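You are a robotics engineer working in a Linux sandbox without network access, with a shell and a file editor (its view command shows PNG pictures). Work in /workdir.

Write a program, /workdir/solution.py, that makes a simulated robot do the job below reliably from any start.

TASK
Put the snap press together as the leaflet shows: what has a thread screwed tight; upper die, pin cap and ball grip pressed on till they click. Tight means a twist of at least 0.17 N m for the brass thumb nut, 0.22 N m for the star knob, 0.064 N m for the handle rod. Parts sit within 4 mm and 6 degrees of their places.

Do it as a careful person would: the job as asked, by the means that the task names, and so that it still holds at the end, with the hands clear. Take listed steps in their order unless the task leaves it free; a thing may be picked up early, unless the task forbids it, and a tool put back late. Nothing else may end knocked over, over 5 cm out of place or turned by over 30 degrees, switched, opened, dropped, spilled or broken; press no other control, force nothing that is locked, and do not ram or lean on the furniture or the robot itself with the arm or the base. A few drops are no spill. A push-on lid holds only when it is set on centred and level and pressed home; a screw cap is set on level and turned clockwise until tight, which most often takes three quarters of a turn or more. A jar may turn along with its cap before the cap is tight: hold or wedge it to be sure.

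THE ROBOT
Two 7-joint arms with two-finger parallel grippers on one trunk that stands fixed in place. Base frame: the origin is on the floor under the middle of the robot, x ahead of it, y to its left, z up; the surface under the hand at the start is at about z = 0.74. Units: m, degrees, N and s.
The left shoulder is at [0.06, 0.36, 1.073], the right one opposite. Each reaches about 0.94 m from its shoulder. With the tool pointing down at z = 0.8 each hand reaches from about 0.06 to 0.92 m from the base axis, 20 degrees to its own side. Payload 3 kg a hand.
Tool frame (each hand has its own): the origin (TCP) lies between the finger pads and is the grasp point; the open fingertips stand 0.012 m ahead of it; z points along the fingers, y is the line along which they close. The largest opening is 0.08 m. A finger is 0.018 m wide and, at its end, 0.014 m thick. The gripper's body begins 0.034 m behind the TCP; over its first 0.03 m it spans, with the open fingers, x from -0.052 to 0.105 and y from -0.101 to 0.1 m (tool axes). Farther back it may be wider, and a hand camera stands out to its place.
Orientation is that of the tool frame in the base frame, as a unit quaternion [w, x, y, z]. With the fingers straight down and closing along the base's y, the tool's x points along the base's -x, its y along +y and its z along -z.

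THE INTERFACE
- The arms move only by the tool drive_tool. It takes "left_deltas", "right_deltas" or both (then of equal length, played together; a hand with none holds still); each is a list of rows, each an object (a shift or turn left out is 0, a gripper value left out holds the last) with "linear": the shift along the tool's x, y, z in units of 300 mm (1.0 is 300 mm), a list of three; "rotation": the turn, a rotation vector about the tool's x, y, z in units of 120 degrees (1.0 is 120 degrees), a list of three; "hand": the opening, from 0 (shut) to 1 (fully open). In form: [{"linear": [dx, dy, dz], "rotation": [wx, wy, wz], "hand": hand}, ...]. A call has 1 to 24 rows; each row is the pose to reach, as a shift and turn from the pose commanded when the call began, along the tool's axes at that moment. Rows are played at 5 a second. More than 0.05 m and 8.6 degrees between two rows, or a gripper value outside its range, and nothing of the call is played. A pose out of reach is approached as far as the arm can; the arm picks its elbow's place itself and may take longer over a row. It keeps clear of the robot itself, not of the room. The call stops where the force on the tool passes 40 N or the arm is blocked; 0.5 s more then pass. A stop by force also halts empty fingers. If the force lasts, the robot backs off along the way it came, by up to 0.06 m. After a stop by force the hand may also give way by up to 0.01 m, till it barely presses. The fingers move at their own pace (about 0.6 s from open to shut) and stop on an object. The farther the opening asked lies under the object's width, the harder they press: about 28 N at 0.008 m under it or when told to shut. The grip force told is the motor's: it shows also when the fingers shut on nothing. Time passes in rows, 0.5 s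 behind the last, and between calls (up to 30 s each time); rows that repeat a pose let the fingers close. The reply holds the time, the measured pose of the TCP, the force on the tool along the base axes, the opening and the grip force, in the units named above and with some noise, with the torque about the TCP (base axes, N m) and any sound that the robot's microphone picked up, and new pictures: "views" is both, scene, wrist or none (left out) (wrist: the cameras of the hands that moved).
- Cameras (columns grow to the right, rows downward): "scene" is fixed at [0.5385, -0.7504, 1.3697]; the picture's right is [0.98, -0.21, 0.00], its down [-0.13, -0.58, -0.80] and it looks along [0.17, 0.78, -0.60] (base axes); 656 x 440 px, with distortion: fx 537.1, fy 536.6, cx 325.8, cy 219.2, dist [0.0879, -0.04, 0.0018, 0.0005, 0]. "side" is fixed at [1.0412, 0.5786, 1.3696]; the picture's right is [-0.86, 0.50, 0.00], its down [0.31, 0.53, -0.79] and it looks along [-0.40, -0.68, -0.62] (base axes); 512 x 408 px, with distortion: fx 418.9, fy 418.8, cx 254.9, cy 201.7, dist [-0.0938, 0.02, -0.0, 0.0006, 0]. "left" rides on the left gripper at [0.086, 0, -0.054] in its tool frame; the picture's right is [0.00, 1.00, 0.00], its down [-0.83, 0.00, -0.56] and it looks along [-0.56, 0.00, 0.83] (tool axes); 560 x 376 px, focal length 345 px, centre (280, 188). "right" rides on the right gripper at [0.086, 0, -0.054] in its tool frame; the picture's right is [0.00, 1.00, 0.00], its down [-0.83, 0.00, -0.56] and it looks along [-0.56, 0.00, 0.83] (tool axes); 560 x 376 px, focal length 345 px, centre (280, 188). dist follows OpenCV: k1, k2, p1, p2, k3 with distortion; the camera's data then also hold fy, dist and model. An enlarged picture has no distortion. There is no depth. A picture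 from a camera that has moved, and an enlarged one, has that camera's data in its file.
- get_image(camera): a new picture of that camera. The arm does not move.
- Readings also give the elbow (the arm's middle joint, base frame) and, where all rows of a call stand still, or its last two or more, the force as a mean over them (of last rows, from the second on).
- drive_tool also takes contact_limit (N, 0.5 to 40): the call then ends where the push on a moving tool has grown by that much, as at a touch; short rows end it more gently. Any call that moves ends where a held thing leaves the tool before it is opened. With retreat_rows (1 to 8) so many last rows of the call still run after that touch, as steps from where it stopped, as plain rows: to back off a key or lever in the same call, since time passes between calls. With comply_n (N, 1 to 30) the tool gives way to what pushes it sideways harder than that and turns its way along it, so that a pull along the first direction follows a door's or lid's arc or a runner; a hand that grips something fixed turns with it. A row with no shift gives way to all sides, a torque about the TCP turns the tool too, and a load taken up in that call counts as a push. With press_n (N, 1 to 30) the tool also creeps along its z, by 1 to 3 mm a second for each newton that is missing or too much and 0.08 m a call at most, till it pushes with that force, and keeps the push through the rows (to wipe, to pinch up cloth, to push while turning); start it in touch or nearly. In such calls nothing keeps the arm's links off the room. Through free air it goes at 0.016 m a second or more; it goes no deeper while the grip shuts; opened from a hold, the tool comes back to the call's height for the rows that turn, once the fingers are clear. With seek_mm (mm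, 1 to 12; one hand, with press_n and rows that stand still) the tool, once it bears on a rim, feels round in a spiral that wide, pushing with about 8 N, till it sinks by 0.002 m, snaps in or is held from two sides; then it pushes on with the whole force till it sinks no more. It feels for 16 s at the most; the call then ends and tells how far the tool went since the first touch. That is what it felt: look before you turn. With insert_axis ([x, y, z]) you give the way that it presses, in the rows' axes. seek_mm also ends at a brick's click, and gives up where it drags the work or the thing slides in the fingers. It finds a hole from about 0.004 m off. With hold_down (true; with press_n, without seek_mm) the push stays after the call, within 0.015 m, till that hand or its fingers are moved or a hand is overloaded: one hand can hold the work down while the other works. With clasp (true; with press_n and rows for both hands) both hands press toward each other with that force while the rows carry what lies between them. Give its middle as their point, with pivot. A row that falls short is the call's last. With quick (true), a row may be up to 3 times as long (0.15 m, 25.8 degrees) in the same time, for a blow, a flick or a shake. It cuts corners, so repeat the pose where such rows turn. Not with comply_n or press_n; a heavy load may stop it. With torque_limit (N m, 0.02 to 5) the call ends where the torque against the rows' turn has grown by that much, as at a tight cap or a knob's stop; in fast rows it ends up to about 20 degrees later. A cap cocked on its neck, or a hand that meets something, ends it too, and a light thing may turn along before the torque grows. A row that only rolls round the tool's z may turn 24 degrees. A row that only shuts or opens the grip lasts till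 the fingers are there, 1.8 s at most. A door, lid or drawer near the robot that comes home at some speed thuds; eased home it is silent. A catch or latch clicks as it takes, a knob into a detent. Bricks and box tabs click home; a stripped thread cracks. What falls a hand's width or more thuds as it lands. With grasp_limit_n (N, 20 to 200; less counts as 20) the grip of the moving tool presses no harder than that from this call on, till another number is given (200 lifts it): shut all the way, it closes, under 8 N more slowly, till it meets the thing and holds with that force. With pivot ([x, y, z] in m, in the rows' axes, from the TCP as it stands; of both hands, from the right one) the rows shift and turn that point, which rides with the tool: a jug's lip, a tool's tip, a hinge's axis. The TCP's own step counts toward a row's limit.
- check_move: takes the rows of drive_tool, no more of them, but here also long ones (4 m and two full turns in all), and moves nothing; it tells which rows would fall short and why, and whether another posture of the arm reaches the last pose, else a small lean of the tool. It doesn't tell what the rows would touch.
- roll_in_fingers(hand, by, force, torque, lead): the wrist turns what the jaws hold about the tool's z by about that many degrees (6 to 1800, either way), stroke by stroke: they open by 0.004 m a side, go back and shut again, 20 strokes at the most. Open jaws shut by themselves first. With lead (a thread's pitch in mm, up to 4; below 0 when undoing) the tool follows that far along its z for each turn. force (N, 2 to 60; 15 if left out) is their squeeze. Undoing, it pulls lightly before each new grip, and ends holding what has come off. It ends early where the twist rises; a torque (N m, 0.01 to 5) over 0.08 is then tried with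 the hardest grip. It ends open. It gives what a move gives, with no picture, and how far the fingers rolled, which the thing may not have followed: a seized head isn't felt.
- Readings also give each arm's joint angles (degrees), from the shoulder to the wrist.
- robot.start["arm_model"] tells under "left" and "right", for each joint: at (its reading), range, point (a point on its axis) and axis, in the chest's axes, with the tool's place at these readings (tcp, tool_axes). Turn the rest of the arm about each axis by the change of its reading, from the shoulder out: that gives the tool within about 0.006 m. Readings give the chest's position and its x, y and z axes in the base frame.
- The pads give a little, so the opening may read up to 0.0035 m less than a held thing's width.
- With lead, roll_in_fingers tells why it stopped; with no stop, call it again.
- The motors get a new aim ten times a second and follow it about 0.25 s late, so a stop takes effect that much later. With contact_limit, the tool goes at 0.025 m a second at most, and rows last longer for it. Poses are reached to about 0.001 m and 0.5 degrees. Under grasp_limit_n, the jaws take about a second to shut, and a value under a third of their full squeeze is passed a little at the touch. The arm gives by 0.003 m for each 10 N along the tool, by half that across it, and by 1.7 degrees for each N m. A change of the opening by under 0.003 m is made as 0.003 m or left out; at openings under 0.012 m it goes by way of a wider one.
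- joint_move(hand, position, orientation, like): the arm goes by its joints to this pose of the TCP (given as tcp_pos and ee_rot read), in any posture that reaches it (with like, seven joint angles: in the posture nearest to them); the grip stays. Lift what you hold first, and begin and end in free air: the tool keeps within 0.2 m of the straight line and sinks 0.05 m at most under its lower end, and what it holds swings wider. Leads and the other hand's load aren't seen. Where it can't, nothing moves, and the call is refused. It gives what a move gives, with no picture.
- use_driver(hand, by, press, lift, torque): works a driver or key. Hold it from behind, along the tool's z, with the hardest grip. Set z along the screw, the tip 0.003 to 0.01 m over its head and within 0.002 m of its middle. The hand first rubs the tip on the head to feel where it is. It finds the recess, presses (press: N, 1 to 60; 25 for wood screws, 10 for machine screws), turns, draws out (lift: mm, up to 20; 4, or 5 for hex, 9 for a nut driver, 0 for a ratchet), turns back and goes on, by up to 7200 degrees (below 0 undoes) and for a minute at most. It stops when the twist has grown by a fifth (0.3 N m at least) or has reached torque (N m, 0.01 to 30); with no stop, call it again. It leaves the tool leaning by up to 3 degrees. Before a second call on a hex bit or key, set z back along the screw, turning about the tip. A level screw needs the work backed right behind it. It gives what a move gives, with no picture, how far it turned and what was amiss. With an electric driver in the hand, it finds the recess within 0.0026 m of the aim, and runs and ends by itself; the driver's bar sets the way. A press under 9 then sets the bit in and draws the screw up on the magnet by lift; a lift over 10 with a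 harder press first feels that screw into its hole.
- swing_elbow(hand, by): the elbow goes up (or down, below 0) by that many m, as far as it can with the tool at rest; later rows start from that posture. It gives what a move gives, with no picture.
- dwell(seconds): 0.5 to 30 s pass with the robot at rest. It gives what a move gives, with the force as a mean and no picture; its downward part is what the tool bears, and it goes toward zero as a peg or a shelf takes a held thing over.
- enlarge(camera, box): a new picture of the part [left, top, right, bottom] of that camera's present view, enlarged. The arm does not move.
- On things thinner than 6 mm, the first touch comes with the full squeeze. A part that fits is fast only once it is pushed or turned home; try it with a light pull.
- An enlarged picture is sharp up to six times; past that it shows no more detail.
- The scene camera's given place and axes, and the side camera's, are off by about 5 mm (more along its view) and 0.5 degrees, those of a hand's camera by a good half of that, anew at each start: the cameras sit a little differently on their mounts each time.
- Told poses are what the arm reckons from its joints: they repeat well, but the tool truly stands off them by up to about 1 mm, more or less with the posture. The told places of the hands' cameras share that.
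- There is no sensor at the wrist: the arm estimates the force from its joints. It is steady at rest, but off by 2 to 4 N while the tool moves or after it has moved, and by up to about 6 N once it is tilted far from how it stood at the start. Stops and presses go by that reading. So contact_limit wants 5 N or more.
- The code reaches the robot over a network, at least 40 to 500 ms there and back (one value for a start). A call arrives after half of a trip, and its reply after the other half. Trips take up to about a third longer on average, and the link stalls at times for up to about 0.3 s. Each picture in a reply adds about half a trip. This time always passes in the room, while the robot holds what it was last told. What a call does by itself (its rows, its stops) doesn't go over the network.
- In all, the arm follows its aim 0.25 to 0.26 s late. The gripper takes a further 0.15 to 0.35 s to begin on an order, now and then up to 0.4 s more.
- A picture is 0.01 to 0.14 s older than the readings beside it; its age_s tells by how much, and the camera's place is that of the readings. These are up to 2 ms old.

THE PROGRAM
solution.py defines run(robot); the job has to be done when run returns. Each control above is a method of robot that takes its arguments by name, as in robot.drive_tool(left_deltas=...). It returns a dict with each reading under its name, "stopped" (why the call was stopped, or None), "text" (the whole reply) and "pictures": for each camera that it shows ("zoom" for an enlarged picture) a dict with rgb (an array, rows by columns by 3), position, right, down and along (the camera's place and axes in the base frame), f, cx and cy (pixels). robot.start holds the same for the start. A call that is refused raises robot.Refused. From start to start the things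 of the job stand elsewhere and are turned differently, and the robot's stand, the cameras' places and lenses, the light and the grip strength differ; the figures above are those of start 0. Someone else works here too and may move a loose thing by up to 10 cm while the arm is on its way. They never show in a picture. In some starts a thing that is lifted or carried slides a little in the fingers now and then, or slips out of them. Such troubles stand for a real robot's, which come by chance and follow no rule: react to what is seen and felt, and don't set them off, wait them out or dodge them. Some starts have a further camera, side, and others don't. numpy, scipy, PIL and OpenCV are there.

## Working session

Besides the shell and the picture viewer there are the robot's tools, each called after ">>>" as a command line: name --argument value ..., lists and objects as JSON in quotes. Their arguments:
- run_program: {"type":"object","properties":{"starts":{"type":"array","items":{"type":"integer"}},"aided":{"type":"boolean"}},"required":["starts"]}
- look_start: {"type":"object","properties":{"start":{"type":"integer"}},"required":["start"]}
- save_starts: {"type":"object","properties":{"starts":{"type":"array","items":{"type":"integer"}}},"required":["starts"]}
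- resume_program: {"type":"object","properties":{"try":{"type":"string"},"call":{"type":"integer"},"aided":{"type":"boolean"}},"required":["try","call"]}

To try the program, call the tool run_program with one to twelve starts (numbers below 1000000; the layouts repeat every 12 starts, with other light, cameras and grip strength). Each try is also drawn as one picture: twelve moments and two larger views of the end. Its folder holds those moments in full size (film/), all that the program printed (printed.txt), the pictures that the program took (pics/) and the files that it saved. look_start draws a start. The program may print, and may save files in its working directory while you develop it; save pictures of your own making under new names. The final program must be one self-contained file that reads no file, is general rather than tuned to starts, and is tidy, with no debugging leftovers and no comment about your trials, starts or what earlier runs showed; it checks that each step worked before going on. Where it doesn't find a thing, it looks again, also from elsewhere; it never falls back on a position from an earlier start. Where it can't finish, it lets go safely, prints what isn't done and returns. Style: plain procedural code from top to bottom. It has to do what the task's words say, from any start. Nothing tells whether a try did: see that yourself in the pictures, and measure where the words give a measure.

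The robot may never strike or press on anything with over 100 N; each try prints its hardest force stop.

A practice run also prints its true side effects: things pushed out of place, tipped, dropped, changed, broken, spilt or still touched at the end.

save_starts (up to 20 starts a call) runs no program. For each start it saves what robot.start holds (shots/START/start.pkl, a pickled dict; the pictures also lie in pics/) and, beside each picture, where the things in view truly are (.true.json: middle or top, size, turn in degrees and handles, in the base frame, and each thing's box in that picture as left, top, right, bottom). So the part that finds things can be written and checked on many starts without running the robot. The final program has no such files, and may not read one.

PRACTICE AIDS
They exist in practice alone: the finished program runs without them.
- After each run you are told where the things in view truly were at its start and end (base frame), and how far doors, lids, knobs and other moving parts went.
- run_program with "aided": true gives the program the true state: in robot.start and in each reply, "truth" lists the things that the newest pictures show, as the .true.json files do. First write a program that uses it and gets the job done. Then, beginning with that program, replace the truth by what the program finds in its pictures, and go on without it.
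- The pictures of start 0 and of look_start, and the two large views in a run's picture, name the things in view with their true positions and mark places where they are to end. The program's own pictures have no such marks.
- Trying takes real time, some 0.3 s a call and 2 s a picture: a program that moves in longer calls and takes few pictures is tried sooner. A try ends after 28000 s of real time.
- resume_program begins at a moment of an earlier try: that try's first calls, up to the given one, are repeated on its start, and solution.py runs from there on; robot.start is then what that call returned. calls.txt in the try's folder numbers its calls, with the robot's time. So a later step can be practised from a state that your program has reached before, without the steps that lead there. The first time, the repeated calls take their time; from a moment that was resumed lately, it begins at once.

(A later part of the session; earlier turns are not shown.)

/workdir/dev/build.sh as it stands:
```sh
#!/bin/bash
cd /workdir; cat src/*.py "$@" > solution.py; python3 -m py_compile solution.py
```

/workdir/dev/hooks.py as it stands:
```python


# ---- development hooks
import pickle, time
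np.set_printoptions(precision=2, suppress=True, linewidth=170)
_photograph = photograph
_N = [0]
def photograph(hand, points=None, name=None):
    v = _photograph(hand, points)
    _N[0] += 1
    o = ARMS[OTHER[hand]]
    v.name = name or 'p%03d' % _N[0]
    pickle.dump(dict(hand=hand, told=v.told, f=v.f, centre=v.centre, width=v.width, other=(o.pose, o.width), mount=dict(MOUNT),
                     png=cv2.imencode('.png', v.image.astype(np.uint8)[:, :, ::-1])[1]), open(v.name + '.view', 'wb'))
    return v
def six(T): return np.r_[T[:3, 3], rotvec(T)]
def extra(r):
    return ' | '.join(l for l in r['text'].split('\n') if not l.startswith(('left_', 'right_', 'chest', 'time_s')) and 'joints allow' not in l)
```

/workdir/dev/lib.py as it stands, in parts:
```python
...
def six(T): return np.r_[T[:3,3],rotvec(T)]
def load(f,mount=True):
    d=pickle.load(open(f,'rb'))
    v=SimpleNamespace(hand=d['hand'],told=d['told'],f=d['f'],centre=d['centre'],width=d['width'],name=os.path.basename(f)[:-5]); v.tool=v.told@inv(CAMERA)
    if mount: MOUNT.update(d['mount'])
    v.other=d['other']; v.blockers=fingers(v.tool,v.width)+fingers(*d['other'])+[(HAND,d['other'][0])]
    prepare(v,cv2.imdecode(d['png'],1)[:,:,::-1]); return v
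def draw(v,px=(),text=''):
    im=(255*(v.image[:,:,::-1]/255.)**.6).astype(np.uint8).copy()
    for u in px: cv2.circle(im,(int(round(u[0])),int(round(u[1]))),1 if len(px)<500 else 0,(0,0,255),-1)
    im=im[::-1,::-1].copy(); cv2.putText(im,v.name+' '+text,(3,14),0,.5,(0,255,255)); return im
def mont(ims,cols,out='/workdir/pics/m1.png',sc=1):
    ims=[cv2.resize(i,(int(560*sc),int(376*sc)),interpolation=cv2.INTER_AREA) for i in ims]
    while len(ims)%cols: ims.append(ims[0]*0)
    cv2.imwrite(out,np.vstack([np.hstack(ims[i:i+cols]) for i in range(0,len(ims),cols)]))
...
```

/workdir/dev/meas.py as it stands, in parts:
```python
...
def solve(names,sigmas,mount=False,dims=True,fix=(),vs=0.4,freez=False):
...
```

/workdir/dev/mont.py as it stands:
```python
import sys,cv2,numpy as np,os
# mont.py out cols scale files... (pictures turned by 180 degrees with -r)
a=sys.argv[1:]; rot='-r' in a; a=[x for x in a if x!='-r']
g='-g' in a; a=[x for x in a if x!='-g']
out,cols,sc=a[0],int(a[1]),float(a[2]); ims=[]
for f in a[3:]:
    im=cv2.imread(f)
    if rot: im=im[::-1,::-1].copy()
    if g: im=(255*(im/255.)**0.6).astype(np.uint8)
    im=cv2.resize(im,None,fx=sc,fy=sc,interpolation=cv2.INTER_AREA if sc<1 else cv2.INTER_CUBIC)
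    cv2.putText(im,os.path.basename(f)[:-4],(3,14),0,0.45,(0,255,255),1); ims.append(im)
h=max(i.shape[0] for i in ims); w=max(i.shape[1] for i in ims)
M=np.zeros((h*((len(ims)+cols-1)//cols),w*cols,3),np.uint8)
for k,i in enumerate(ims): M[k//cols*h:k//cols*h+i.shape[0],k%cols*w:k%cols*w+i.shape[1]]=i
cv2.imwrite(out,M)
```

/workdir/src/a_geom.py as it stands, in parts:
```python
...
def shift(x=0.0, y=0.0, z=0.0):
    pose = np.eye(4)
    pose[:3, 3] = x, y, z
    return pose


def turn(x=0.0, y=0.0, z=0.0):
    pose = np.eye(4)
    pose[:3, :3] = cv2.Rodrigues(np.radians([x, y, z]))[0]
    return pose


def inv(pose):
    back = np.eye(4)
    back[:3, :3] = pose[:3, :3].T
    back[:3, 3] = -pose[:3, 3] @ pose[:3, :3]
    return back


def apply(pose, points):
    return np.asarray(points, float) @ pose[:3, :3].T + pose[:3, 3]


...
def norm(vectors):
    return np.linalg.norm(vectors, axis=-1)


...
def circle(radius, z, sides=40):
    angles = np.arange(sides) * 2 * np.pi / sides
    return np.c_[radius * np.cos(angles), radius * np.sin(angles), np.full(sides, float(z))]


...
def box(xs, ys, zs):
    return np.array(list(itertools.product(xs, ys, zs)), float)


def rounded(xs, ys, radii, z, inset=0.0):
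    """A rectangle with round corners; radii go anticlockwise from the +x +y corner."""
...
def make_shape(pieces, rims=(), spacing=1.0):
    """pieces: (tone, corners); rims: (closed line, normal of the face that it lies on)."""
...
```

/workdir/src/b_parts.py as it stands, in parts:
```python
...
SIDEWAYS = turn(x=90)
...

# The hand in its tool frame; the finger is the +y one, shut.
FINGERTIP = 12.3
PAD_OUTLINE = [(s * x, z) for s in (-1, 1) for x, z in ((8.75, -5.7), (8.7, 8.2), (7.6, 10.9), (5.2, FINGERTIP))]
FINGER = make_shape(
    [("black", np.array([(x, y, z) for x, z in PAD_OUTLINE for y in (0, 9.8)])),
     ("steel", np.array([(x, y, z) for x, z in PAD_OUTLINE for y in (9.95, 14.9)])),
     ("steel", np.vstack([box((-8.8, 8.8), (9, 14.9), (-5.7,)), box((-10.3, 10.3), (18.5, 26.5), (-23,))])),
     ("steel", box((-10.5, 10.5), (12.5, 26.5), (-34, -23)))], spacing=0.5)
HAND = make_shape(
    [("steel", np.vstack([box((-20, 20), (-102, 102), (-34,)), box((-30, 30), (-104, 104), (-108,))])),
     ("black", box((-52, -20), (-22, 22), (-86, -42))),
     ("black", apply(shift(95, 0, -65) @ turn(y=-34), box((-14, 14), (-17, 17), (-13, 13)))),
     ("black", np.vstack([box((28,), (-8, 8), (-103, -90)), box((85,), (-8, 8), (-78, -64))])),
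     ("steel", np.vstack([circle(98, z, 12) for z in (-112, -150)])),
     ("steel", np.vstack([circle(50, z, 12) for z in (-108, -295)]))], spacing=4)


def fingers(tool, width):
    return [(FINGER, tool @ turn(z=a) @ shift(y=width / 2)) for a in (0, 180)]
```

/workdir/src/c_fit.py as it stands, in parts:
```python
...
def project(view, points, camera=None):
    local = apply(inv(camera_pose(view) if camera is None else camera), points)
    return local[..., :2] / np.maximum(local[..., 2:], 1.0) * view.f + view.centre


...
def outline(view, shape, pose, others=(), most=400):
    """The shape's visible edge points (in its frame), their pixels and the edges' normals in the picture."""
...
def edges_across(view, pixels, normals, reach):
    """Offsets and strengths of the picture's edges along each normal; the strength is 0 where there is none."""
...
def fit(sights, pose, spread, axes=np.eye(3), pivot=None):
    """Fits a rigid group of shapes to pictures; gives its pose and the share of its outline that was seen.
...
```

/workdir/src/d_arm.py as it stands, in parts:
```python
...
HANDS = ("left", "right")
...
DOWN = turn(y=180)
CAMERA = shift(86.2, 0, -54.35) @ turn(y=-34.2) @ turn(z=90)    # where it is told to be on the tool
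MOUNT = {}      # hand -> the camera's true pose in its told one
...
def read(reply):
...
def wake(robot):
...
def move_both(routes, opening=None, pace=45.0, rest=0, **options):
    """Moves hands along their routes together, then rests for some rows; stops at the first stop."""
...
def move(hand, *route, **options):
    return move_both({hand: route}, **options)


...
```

View /workdir/pics/m1.png

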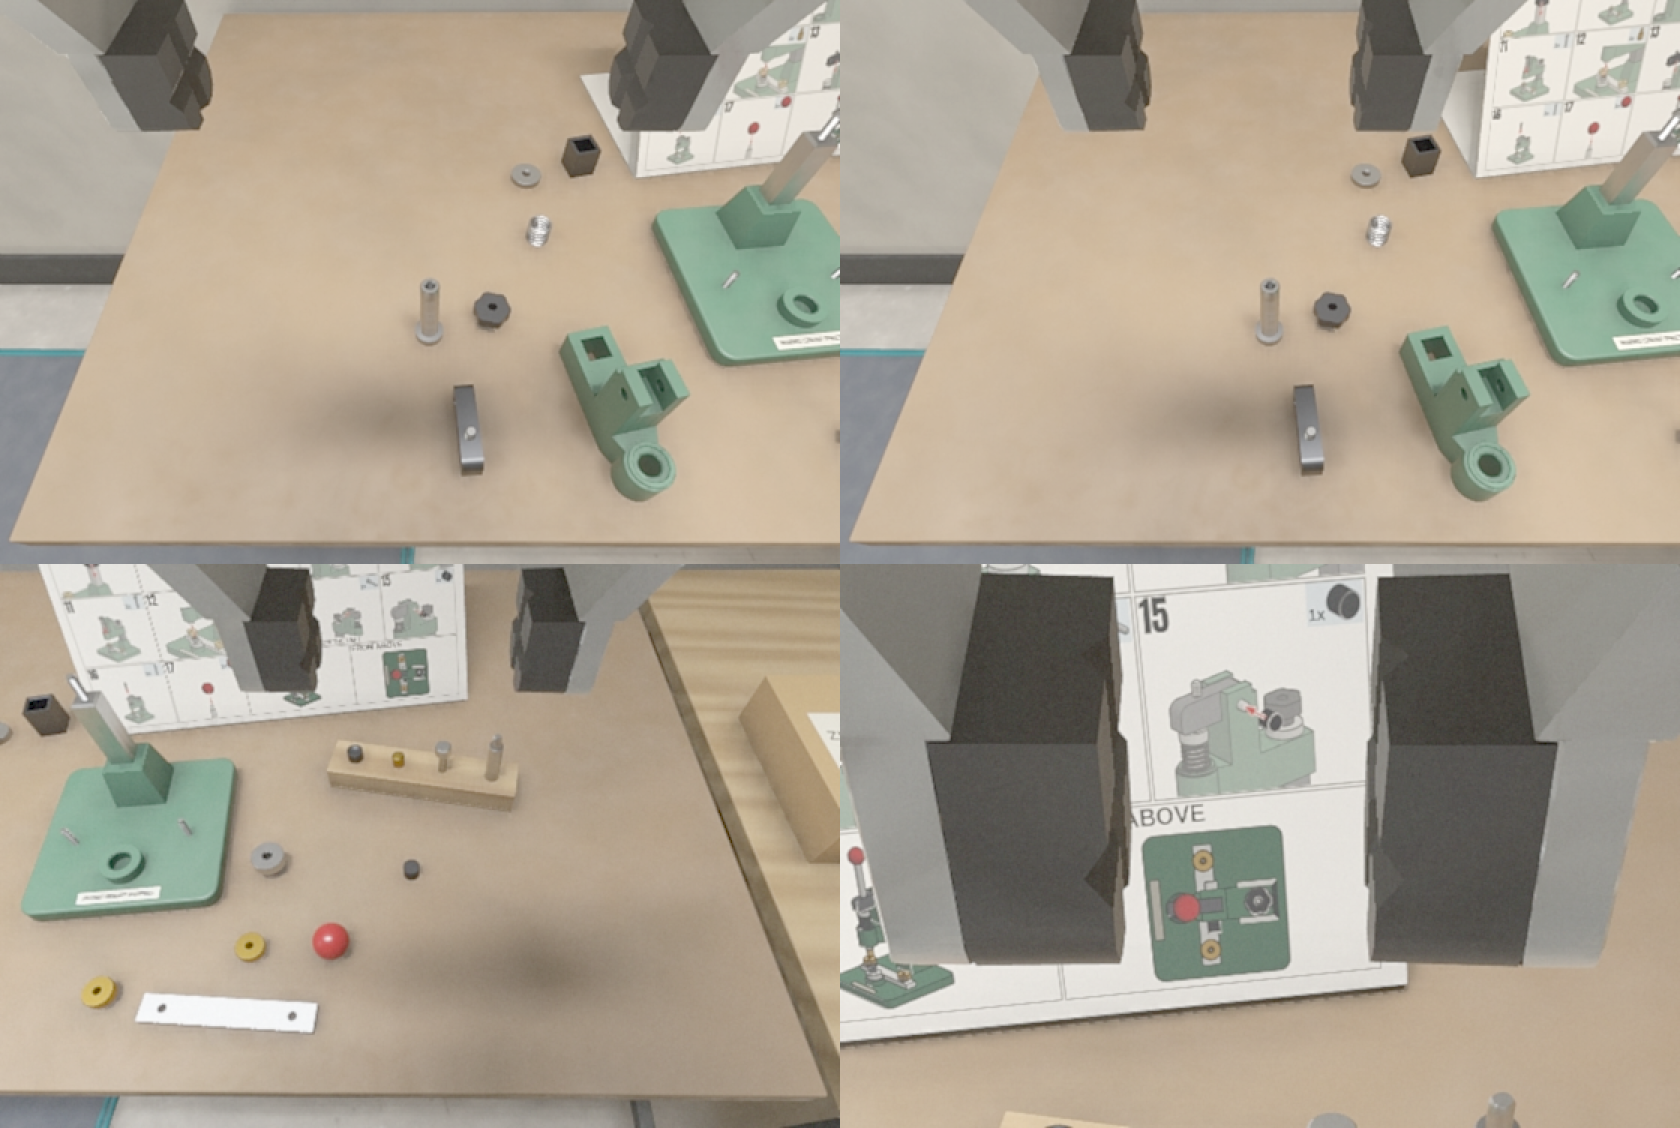

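```bash
cd /workdir && cat > dev/fing.py <<'EOF'
exec(open('/workdir/dev/lib.py').read())
from scipy.spatial import cKDTree
def mk(d):
    d=SimpleNamespace(**d)
    def ol(y,xw,z0,z1,r,i=0): return apply(turn(x=90),rounded((-xw,xw),(z0,z1),[r,r,i+.01,i+.01],-y,i))
    return make_shape([("black",np.vstack([ol(0,d.xw,d.z0,12,d.r,d.ci),ol(d.c,d.xw,d.z0,12,d.r),ol(d.yb,d.xw,d.z0,12,d.r)])),
      ("steel",np.vstack([ol(d.yb+.15,d.xw,d.z0,12,d.r),ol(d.yo,d.xw,d.z0,12,d.r)])),
      ("steel",np.vstack([box((-d.xw,d.xw),(d.yl,d.yo),(d.z0,)),box((-d.xl,d.xl),(d.y2,d.y3),(-23,))]))],spacing=.5)
D=dict(xw=8.9,z0=-5.8,r=4,ci=.8,c=.8,yb=9.8,yo=14.9,yl=9,xl=10.3,y2=18.5,y3=26.5)
G=[(s,h,[load('runs/012_start%d/%s%s.view'%(s,n,h)) for n in ('o1','o2','f')]) for s in (0,13,26,39,54,69) for h in HANDS]
for _,_,vs in G:
    for v in vs: v.blockers=[]; v.w=v.width
T={}
def mem(sh,w): return [(sh,turn(z=a)@shift(y=w/2)) for a in (0,180)]
keys=list(D); D0=dict(D)
for rnd,sg in enumerate([3,2,2,1.5,1,1,.8,.8]):
    sh=mk(D); feat=lambda s:np.c_[s.points,3*(s.side_a+s.side_b)]; mv={}
    for k in keys:
        s2=mk({**D,k:D[k]+.004}); d,i=cKDTree(feat(s2)).query(feat(sh)); dd=s2.points[i]-sh.points; dd-=sh.tangent*(dd*sh.tangent).sum(1)[:,None]; dd[norm(dd)>.012]=0; mv[k]=dd/.004
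    tree=cKDTree(sh.points); N=len(keys)+7*len(G); data=[]
    for g,(s,h,vs) in enumerate(G):
        if rnd==0: T[g]=fit([(v,v.tool,mem(sh,v.w),[]) for v in vs],np.eye(4),[3,3,3,.3,.3,.3],pivot=(0,0,0))[0]
        for v in vs:
            for m,(_,L) in enumerate(mem(sh,v.w)):
                P=v.tool@T[g]@L; pts,px,nr=outline(v,sh,P,most=600); off,st=edges_across(v,px,nr,int(3*sg*(1.5 if v.f>400 else 1)+2)); J=np.zeros((len(pts),N)); idx=tree.query(pts)[1]
                for j,k in enumerate(keys): J[:,j]=((project(v,apply(P,pts+.01*mv[k][idx]))-px)*nr).sum(1)/.01
                for j,e in enumerate(np.eye(6)*.01): J[:,len(keys)+7*g+j]=((project(v,apply(v.tool@shift(*e[:3])@turn(*e[3:])@T[g]@L,pts))-px)*nr).sum(1)/.01
                if v.f>400: J[:,len(keys)+7*g+6]=((project(v,apply(P,pts+[0,.005,0]))-px)*nr).sum(1)/.01
                data.append((J,off,st,sg*(1.5 if v.f>400 else 1)))
    pw=np.r_[np.ones(len(keys)),np.tile(np.array([3,3,3,.3,.3,.3,.15])**-2.,len(G))]
    p0=np.r_[[D0[k]-D[k] for k in keys],np.concatenate([np.r_[-six(T[g]),G[g][2][2].width-G[g][2][2].w] for g in T])]
    dx=np.zeros(N)
    for it in range(10):
        H=np.diag(pw); b=pw*p0; q=[]
        for J,off,st,s in data:
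            w=st*np.exp(-.5*((off-(J@dx)[:,None])/s)**2); tot=w.sum(1); tgt=(w*off).sum(1)/(tot+1e-9); W=tot/(tot+.1); q.append(W.mean()); W=W/s**2/4
            H=H+J.T@(J*W[:,None]); b=b+J.T@(W*tgt)
        dx=np.linalg.solve(H,b)
    for j,k in enumerate(keys): D[k]+=dx[j]
    for g in T: e=dx[len(keys)+7*g:][:7]; T[g]=shift(*e[:3])@turn(*e[3:6])@T[g]; G[g][2][2].w+=e[6]
    print(np.mean(q).round(2),{k:round(float(v),2) for k,v in D.items()})
ims=[]
for g,(s,h,vs) in enumerate(G):
    T2,se=fit([(v,v.tool,mem(sh,v.w),[]) for v in vs[:2]],np.eye(4),[3,3,3,.3,.3,.3],pivot=(0,0,0))
    print(s,h,six(inv(CAMERA)@inv(T[g])@CAMERA),round(vs[2].w-vs[2].width,2),six(T2@inv(T[g])),round(se,2))
    if g<3:
        for v in vs[1:]: ims.append(draw(v,np.vstack([outline(v,sh,v.tool@T[g]@L,most=900)[1] for _,L in mem(sh,v.w)]*3)))
mont(ims,3)
EOF
python3 dev/fing.py
```

```text
0.81 {'xw': 8.6, 'z0': -5.44, 'r': 4.52, 'ci': 0.26, 'c': -0.31, 'yb': 9.21, 'yo': 14.2, 'yl': 8.03, 'xl': 9.99, 'y2': 17.34, 'y3': 28.26}
0.81 {'xw': 8.55, 'z0': -5.17, 'r': 3.89, 'ci': 0.8, 'c': 0.06, 'yb': 9.36, 'yo': 14.34, 'yl': 8.17, 'xl': 10.26, 'y2': 17.28, 'y3': 28.4}
0.82 {'xw': 8.43, 'z0': -4.97, 'r': 3.52, 'ci': 2.07, 'c': -0.12, 'yb': 9.29, 'yo': 14.27, 'yl': 8.1, 'xl': 9.99, 'y2': 17.5, 'y3': 28.76}
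0.8 {'xw': 8.53, 'z0': -5.18, 'r': 3.77, 'ci': 0.8, 'c': 0.02, 'yb': 9.37, 'yo': 14.34, 'yl': 8.15, 'xl': 10.3, 'y2': 17.35, 'y3': 28.47}
0.77 {'xw': 8.51, 'z0': -5.2, 'r': 3.71, 'ci': 0.87, 'c': -0.01, 'yb': 9.36, 'yo': 14.33, 'yl': 8.14, 'xl': 10.24, 'y2': 17.45, 'y3': 28.56}
0.78 {'xw': 8.53, 'z0': -5.23, 'r': 3.77, 'ci': 0.8, 'c': 0.01, 'yb': 9.37, 'yo': 14.34, 'yl': 8.14, 'xl': 10.31, 'y2': 17.39, 'y3': 28.49}
0.76 {'xw': 8.52, 'z0': -5.32, 'r': 3.87, 'ci': 0.8, 'c': 0.0, 'yb': 9.38, 'yo': 14.34, 'yl': 8.14, 'xl': 10.29, 'y2': 17.44, 'y3': 28.56}
0.76 {'xw': 8.52, 'z0': -5.33, 'r': 3.89, 'ci': 0.8, 'c': 0.0, 'yb': 9.38, 'yo': 14.34, 'yl': 8.14, 'xl': 10.3, 'y2': 17.43, 'y3': 28.53}
0 left [-2.58  0.82  1.77  0.18  0.31 -0.1 ] -0.09 [-0.01 -0.02 -0.04 -0.05 -0.12 -0.06] 0.74
0 right [-1.33 -0.94 -4.6   0.52  0.15 -0.22] 0.12 [-0.01 -0.06 -0.04 -0.1   0.1  -0.12] 0.74
13 left [-0.57 -0.78 -0.18  0.09 -0.15  0.03] -0.06 [ 0.    0.   -0.04 -0.01 -0.08 -0.  ] 0.75
13 right [ 1.08  2.5  -1.57  0.22 -0.22  0.32] 0.04 [ 0.01 -0.02 -0.03 -0.02  0.13 -0.04] 0.71
26 left [ 1.86 -1.57  0.24  0.08 -0.17 -0.1 ] -0.15 [-0.01  0.01 -0.04  0.04 -0.05  0.04] 0.76
26 right [-1.03 -1.42  2.67  0.25  0.08 -0.08] 0.01 [-0.01 -0.03 -0.03 -0.06 -0.08 -0.08] 0.75
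39 left [ 1.89 -0.28  2.82  0.19 -0.06  0.12] -0.05 [-0.01 -0.   -0.04 -0.01 -0.16 -0.  ] 0.74
39 right [ 2.28 -1.47 -3.88  0.11 -0.08 -0.05] 0.07 [-0.   -0.02 -0.05 -0.01  0.05 -0.03] 0.72
54 left [-4.01 -0.09  2.49  0.4  -0.01  0.01] -0.05 [-0.01 -0.01 -0.04 -0.03 -0.15 -0.04] 0.75
54 right [-1.12  1.12  7.86  0.25 -0.    0.04] 0.05 [-3.5  -2.09  2.63  0.75 -0.19  0.89] 0.39
69 left [ 0.31 -0.79  0.45  0.1  -0.2   0.11] 0.03 [-0.01  0.01 -0.03 -0.01 -0.1   0.  ] 0.75
69 right [-1.51 -3.75 10.03  0.15 -0.    0.03] -0.07 [-3.52 -1.95  2.46  0.65 -0.02  1.05] 0.46
```

View /workdir/pics/m1.png

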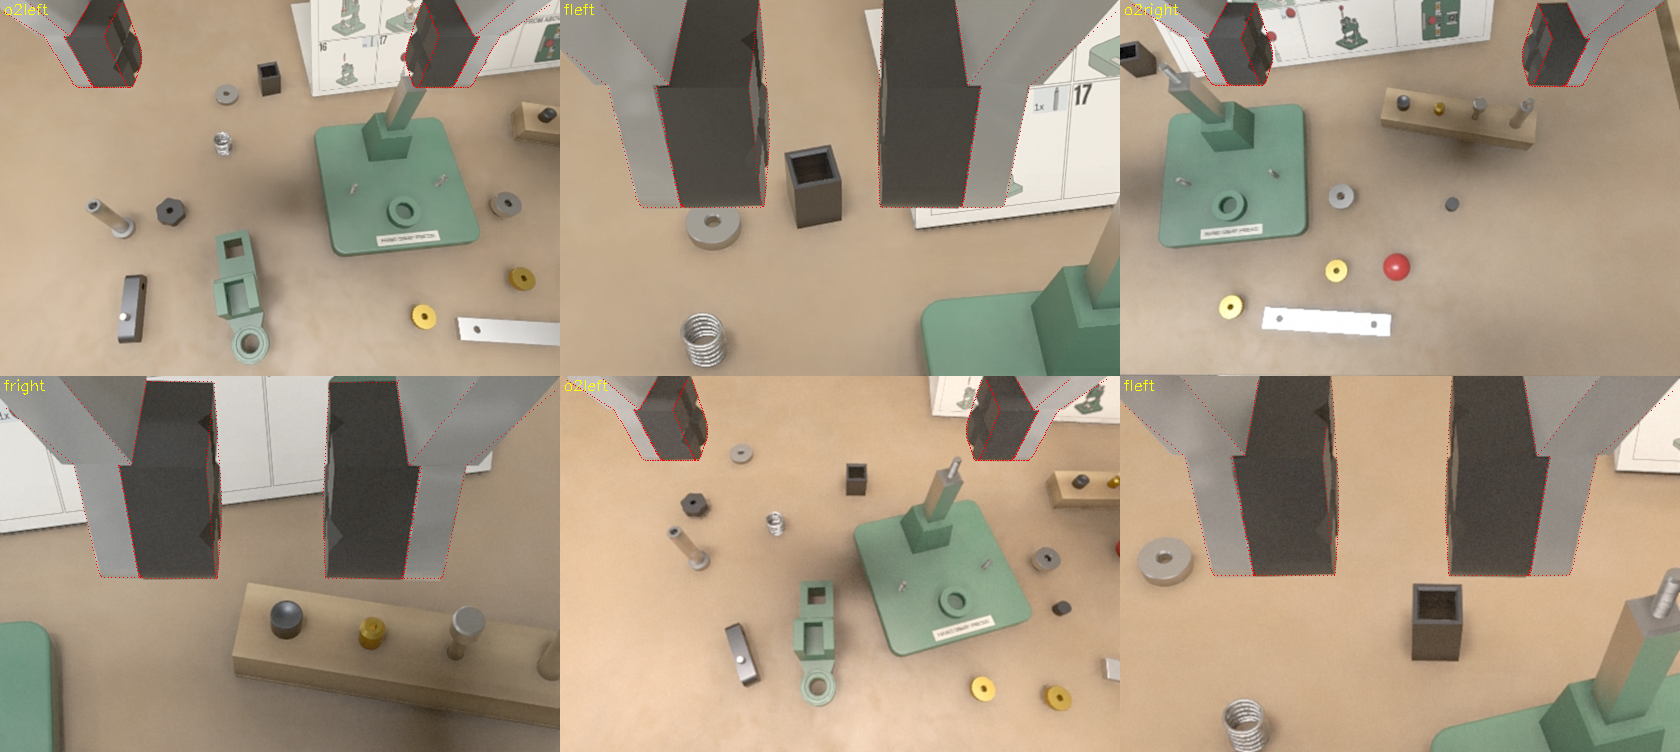

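```bash
cd /workdir && python3 - <<'EOF'
import re
s=open('src/b_parts.py').read()
a=s.index('# The hand in its tool frame'); b=s.index('HAND = make_shape')
s=s[:a]+'''# The hand in its tool frame; the finger is the +y one, shut.
FINGERTIP, PAD_MIDDLE = 12.0, 3.3
PAD = apply(SIDEWAYS, rounded((-8.52, 8.52), (-5.33, FINGERTIP), [3.9, 3.9, 0, 0], 0))
FINGER = make_shape(
    [("black", np.vstack([PAD, PAD + 9.38 * Y])), ("steel", np.vstack([PAD + 9.53 * Y, PAD + 14.34 * Y])),
     ("steel", np.vstack([box((-8.52, 8.52), (8.14, 14.34), (-5.33,)), box((-10.3, 10.3), (17.4, 28.5), (-23,))])),
     ("steel", box((-10.5, 10.5), (12.5, 28.5), (-34, -23)))], spacing=0.5)
'''+s[b:]
open('src/b_parts.py','w').write(s)
EOF
cat > /tmp/e.py <<'EOF'
def run(robot):
    wake(robot)
    move_both({'left':[shift(560,150,1130)@turn(x=-60)@turn(z=-90)@DOWN@turn(z=180)],'right':[shift(560,-150,980)@DOWN]},rest=1)
    for k,a in enumerate([0,45,90,135,180]):
        move('right',shift(560,-150,980)@turn(z=a)@DOWN,rest=1,opening=20)
        photograph('left',None,'w%d'%k)
    move('right',shift(560,-150,980)@turn(z=90)@DOWN)
    move_both({'right':[shift(560,-150,1130)@turn(x=60)@turn(z=90)@DOWN],'left':[shift(560,150,980)@DOWN]},rest=1)
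    move('right',shift(560,-150,1130)@turn(x=60)@DOWN,shift(560,-150,1130)@turn(x=60)@turn(z=-90)@DOWN)
    for k,a in enumerate([0,-45,-90,-135]):
        move('left',shift(560,150,980)@turn(z=a)@DOWN,rest=1,opening=20)
        photograph('right',None,'w%d'%(k+5))
EOF
dev/build.sh dev/hooks.py /tmp/e.py; python3 -c "
import pickle;print(pickle.load(open('/workdir/dev/meas.pkl','rb'))['mount'])
s=pickle.load(open('/workdir/shots/0/start.pkl','rb'));print(s['arm_model'])"
```

```text
{'left': array([-3.23598965,  0.01820873,  1.99338074, -0.10835098,  0.33736754,
       -0.11893012]), 'right': array([-1.19818552, -0.82572899, -4.87928825,  0.3297891 ,  0.28590407,
       -0.21995977])}
{'left': {'at': [5.71, 2.3, 3.58, 125.98, -0.2, 51.7, 9.38], 'range': [[-164.0, 164.0], [-99.0, 99.0], [-164.0, 164.0], [6.0, 174.0], [-164.0, 164.0], [-33.0, 179.0], [-209.0, 119.0]], 'point': [[0.06, 0.36, 0.0], [0.06, 0.36, 0.0], [0.0726, 0.3587, 0.3157], [0.154, 0.3454, 0.3124], [0.5018, 0.288, 0.1394], [0.5018, 0.288, 0.1394], [0.5887, 0.2737, 0.0324]], 'axis': [[0.0, 0.0, -1.0], [0.0996, 0.995, 0.0], [-0.0399, 0.004, -0.9992], [0.1615, 0.9869, -0.0025], [-0.7745, 0.1283, 0.6194], [0.1636, 0.9865, 0.0002], [-0.0006, -0.0002, 1.0]], 'slides': [False, False, False, False, False, False, False], 'tcp': [0.5888, 0.2737, -0.0676], 'tool_axes': [[-1.0, 0.0007, -0.0006], [0.0007, 1.0, 0.0002], [0.0006, 0.0002, -1.0]]}, 'right': {'at': [8.73, -1.88, 6.25, 122.82, 0.2, 59.07, 14.87], 'range': [[-164.0, 164.0], [-99.0, 99.0], [-164.0, 164.0], [6.0, 174.0], [-164.0, 164.0], [-33.0, 179.0], [-209.0, 119.0]], 'point': [[0.06, -0.36, 0.0], [0.06, -0.36, 0.0], [0.0497, -0.3616, 0.3158], [0.1294, -0.3403, 0.3185], [0.4887, -0.2447, 0.1918], [0.4887, -0.2447, 0.1918], [0.5737, -0.2222, 0.0848]], 'axis':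 [[0.0, 0.0, 1.0], [-0.1517, 0.9884, 0.0], [-0.0325, -0.005, 0.9995], [-0.2583, 0.9661, -0.0036], [0.8291, 0.2198, -0.5142], [-0.2565, 0.9665, -0.0006], [0.0, -0.0006, -1.0]], 'slides': [False, False, False, False, False, False, False], 'tcp': [0.5737, -0.2222, -0.0152], 'tool_axes': [[-1.0, 0.0001, 0.0], [0.0001, 1.0, -0.0006], [0.0, -0.0006, -1.0]]}}
```

>>> run_program --starts '[0]'

```text
start 0: the program ran to its end; ended at 36 s after 22 calls; force stops 0; side effects: none; picture: runs/013_start0/film.png
truly, at the start (base frame, m): press base middle [0.747, -0.028, 0.818], turned -84.0 degrees; die holder middle [0.715, -0.159, 0.75], turned -109.0 degrees; cupped lower die middle [0.831, -0.232, 0.767], turned -100.0 degrees; cloth fence middle [0.576, -0.148, 0.745], turned -93.0 degrees; square spacer middle [0.904, 0.124, 0.757], turned -77.0 degrees; press head middle [0.612, 0.147, 0.787], turned -77.0 degrees; clamp collar middle [0.887, 0.184, 0.744], turned -87.0 degrees; return spring middle [0.801, 0.182, 0.752], turned -82.0 degrees; press ram middle [0.69, 0.293, 0.78], turned -87.0 degrees; lever block middle [0.6, 0.264, 0.758], turned -86.0 degrees; pivot pin middle [0.815, -0.321, 0.772], turned -100.0 degrees; brass thumb nut middle [0.591, -0.042, 0.747], turned -92.0 degrees; brass thumb nut middle [0.63, -0.157, 0.747], turned -89.0 degrees; star knob middle [0.706, 0.237, 0.75], turned -72.0 degrees; brass upper die middle [0.823, -0.276, 0.769], turned -100.0 degrees; pin cap middle [0.708, -0.291, 0.747], turned -110.0 degrees
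truly, at the end (base frame, m): press base middle [0.747, -0.028, 0.818], turned -84.0 degrees; die holder middle [0.715, -0.159, 0.75], turned -109.0 degrees; cupped lower die middle [0.831, -0.232, 0.767], turned -100.0 degrees; cloth fence middle [0.576, -0.148, 0.745], turned -93.0 degrees; square spacer middle [0.904, 0.124, 0.757], turned -77.0 degrees; press head middle [0.612, 0.147, 0.787], turned -77.0 degrees; clamp collar middle [0.887, 0.184, 0.744], turned -87.0 degrees; return spring middle [0.801, 0.182, 0.752], turned -82.0 degrees; press ram middle [0.69, 0.293, 0.78], turned -87.0 degrees; lever block middle [0.6, 0.264, 0.758], turned -86.0 degrees; pivot pin middle [0.815, -0.321, 0.772], turned -100.0 degrees; brass thumb nut middle [0.591, -0.042, 0.747], turned -92.0 degrees; brass thumb nut middle [0.63, -0.157, 0.747], turned -89.0 degrees; star knob middle [0.706, 0.237, 0.75], turned -72.0 degrees; brass upper die middle [0.823, -0.276, 0.769], turned -100.0 degrees; pin cap middle [0.708, -0.291, 0.747], turned -110.0 degrees
```

```bash
cd /workdir && python3 -c "
exec(open('dev/lib.py').read())
ims=[]
for k in range(9):
    v=load('runs/013_start0/w%d.view'%k); v.blockers=[]
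    MOUNT.update(left=shift(-2.6,.8,1.8),right=shift(-1.3,-.9,-4.6))
    ims.append(draw(v,outline(v,HAND,v.other[0],most=450)[1]))
mont(ims,3)
"
```

```text
(no output)
```

View /workdir/pics/m1.png

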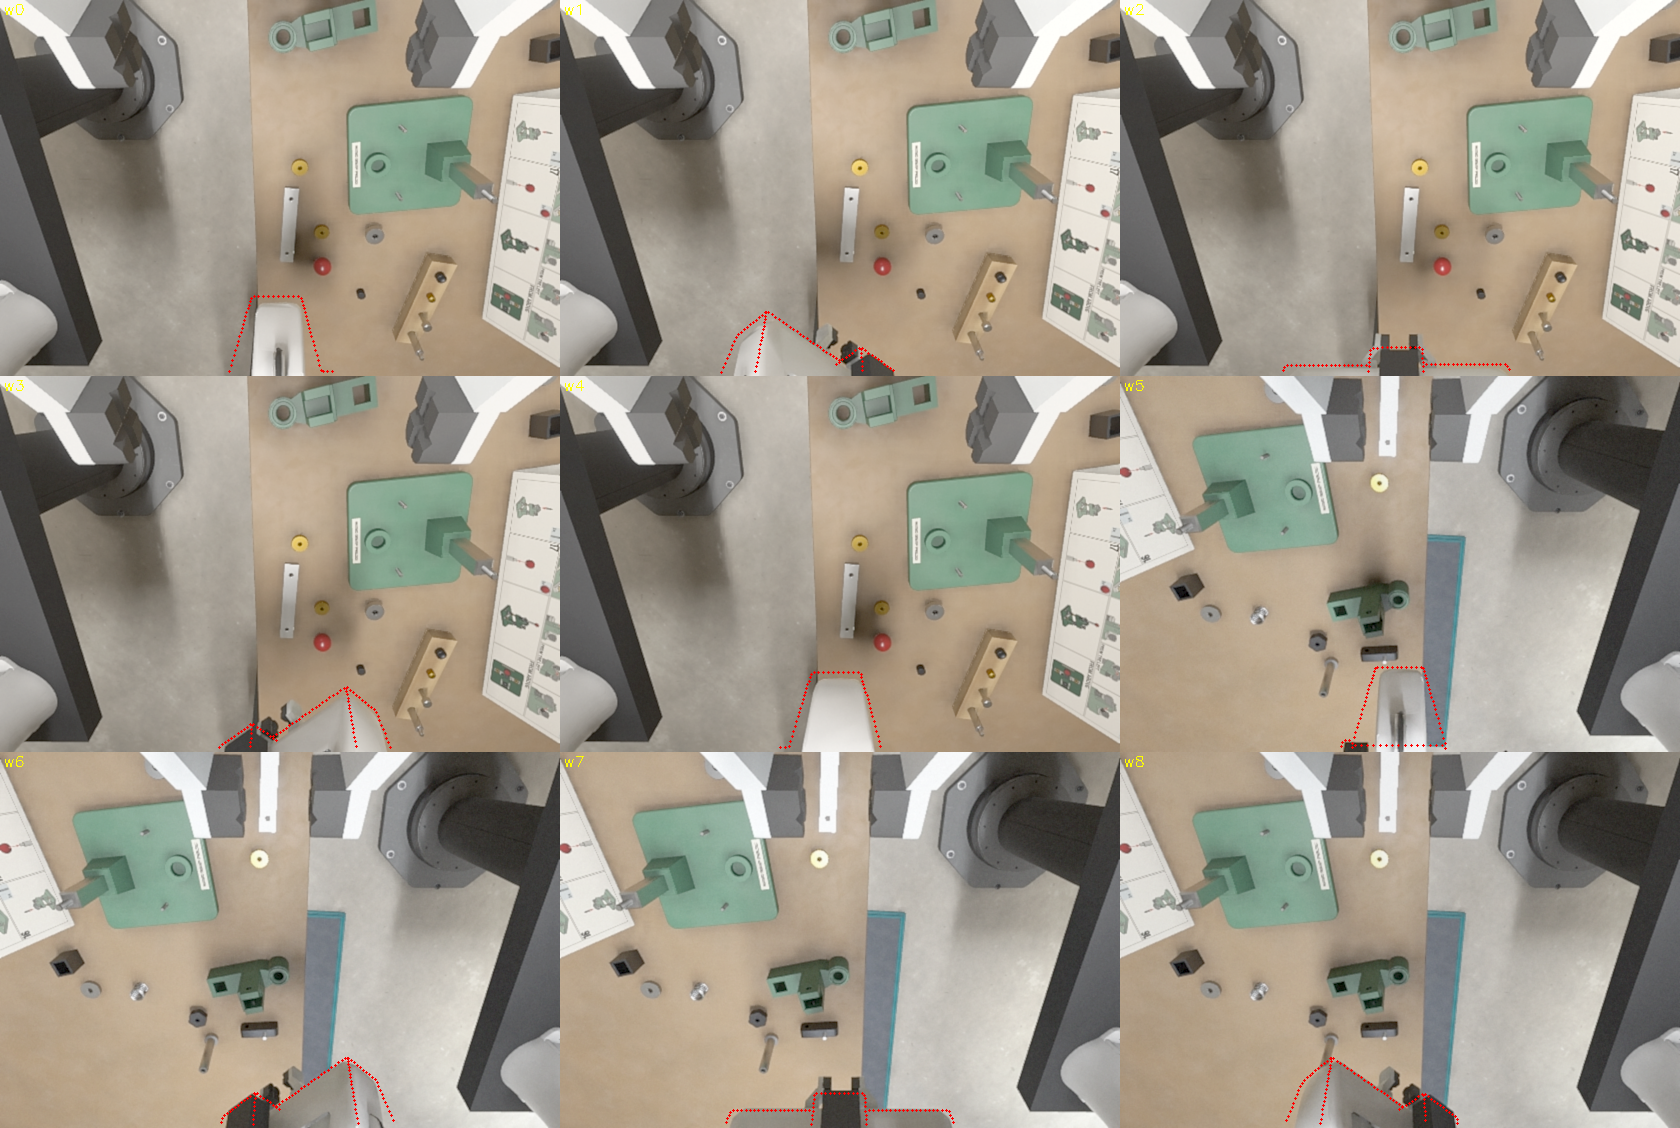

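```bash
cd /workdir && python3 -c "
exec(open('dev/lib.py').read())
ims=[]
for n in ['g_0','g_45','g_90']:
    p=pickle.load(open('data0/%s.pkl'%n,'rb'))
    ims.append((255*(p['rgb'][::-1,::-1,::-1]/255.)**.7).astype(np.uint8))
fs=sorted(glob.glob('runs/013_start0/film/*')); print(fs)
ims+=[cv2.imread(f) for f in [fs[2],fs[4],fs[-1]]]
mont(ims,3)
"
```

```text
['runs/013_start0/film/00_0s.png', 'runs/013_start0/film/01_5s.png', 'runs/013_start0/film/02_5s.png', 'runs/013_start0/film/03_12s.png', 'runs/013_start0/film/04_12s.png', 'runs/013_start0/film/05_18s.png', 'runs/013_start0/film/06_18s.png', 'runs/013_start0/film/07_27s.png', 'runs/013_start0/film/08_27s.png', 'runs/013_start0/film/09_34s.png', 'runs/013_start0/film/10_34s.png', 'runs/013_start0/film/11_36s.png']
```

View /workdir/pics/m1.png

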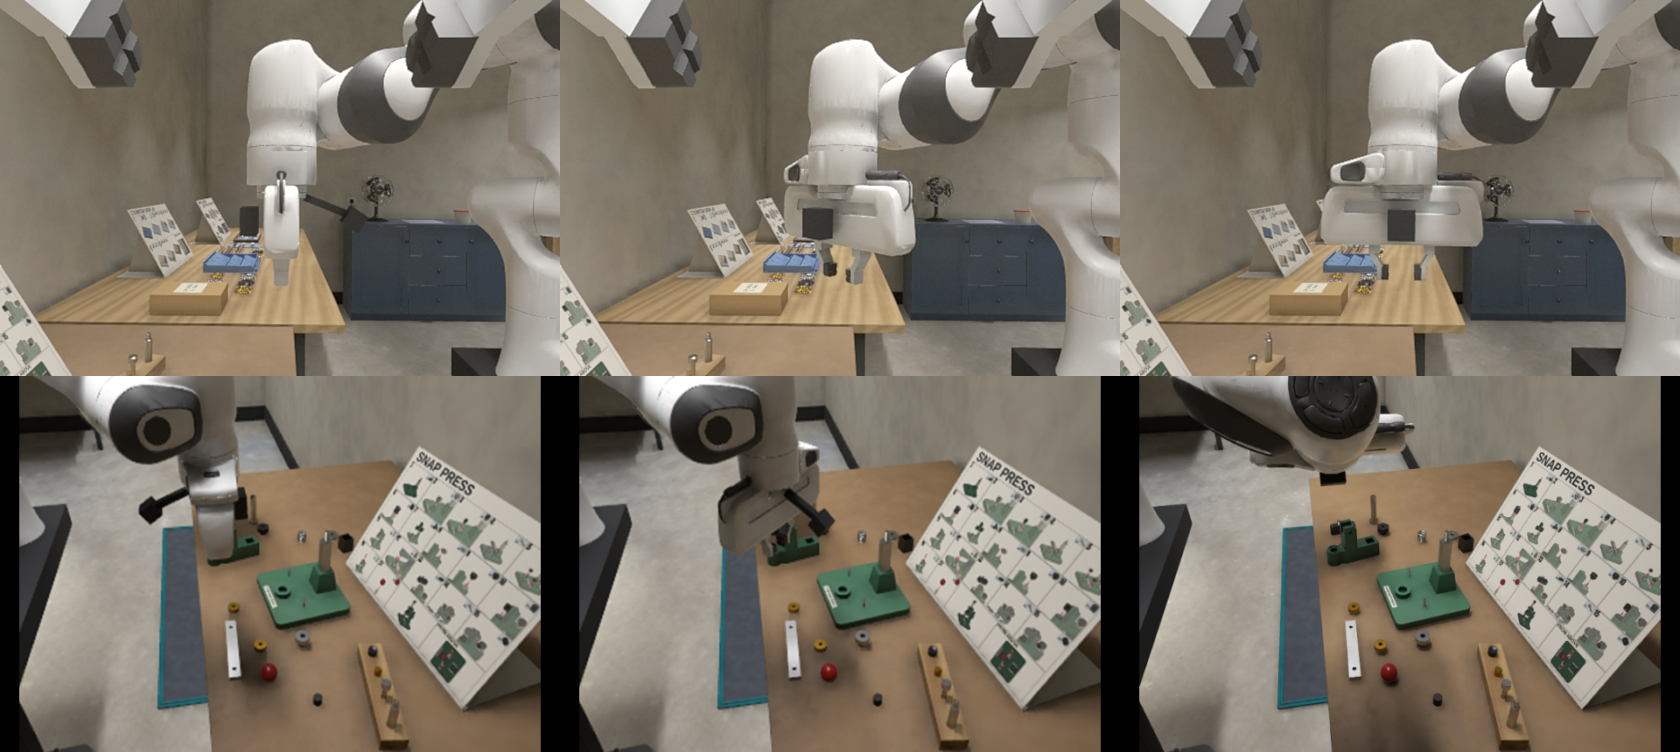

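```bash
cd /workdir && python3 - <<'EOF'
s=open('src/b_parts.py').read()
a=s.index('HAND = make_shape'); b=s.index('def fingers')
s=s[:a]+'''HAND = make_shape(
    [("steel", np.vstack([box((-20, 20), (-102, 102), (-34, -100)), circle(32, -108, 12)])),
     ("black", box((-52, -20), (-22, 22), (-86, -42))),
     ("black", apply(shift(95, 0, -65) @ turn(y=-34), box((-14, 14), (-17, 17), (-13, 13)))),
     ("black", np.vstack([box((28,), (-8, 8), (-103, -90)), box((85,), (-8, 8), (-78, -64))])),
     ("steel", box((-25, 25), (-100, 100), (-150, -100))),
     ("steel", np.vstack([circle(48, z, 12) for z in (-108, -270)]))], spacing=4)


'''+s[b:]
open('src/b_parts.py','w').write(s)
EOF
ls shots/0 shots/0/pics; python3 dev/mont.py pics/m1.png 4 0.75 $(for i in 0 1 2 3 4 5 6 7 8 9 10 11; do ls shots/$i/pics/*scene.png; done)
```

```text
shots/0:
pics
start.pkl

shots/0/pics:
000_left.json
000_left.png
000_left.true.json
000_right.json
000_right.png
000_right.true.json
000_scene.json
000_scene.png
000_scene.true.json
000_side.json
000_side.png
000_side.true.json
```

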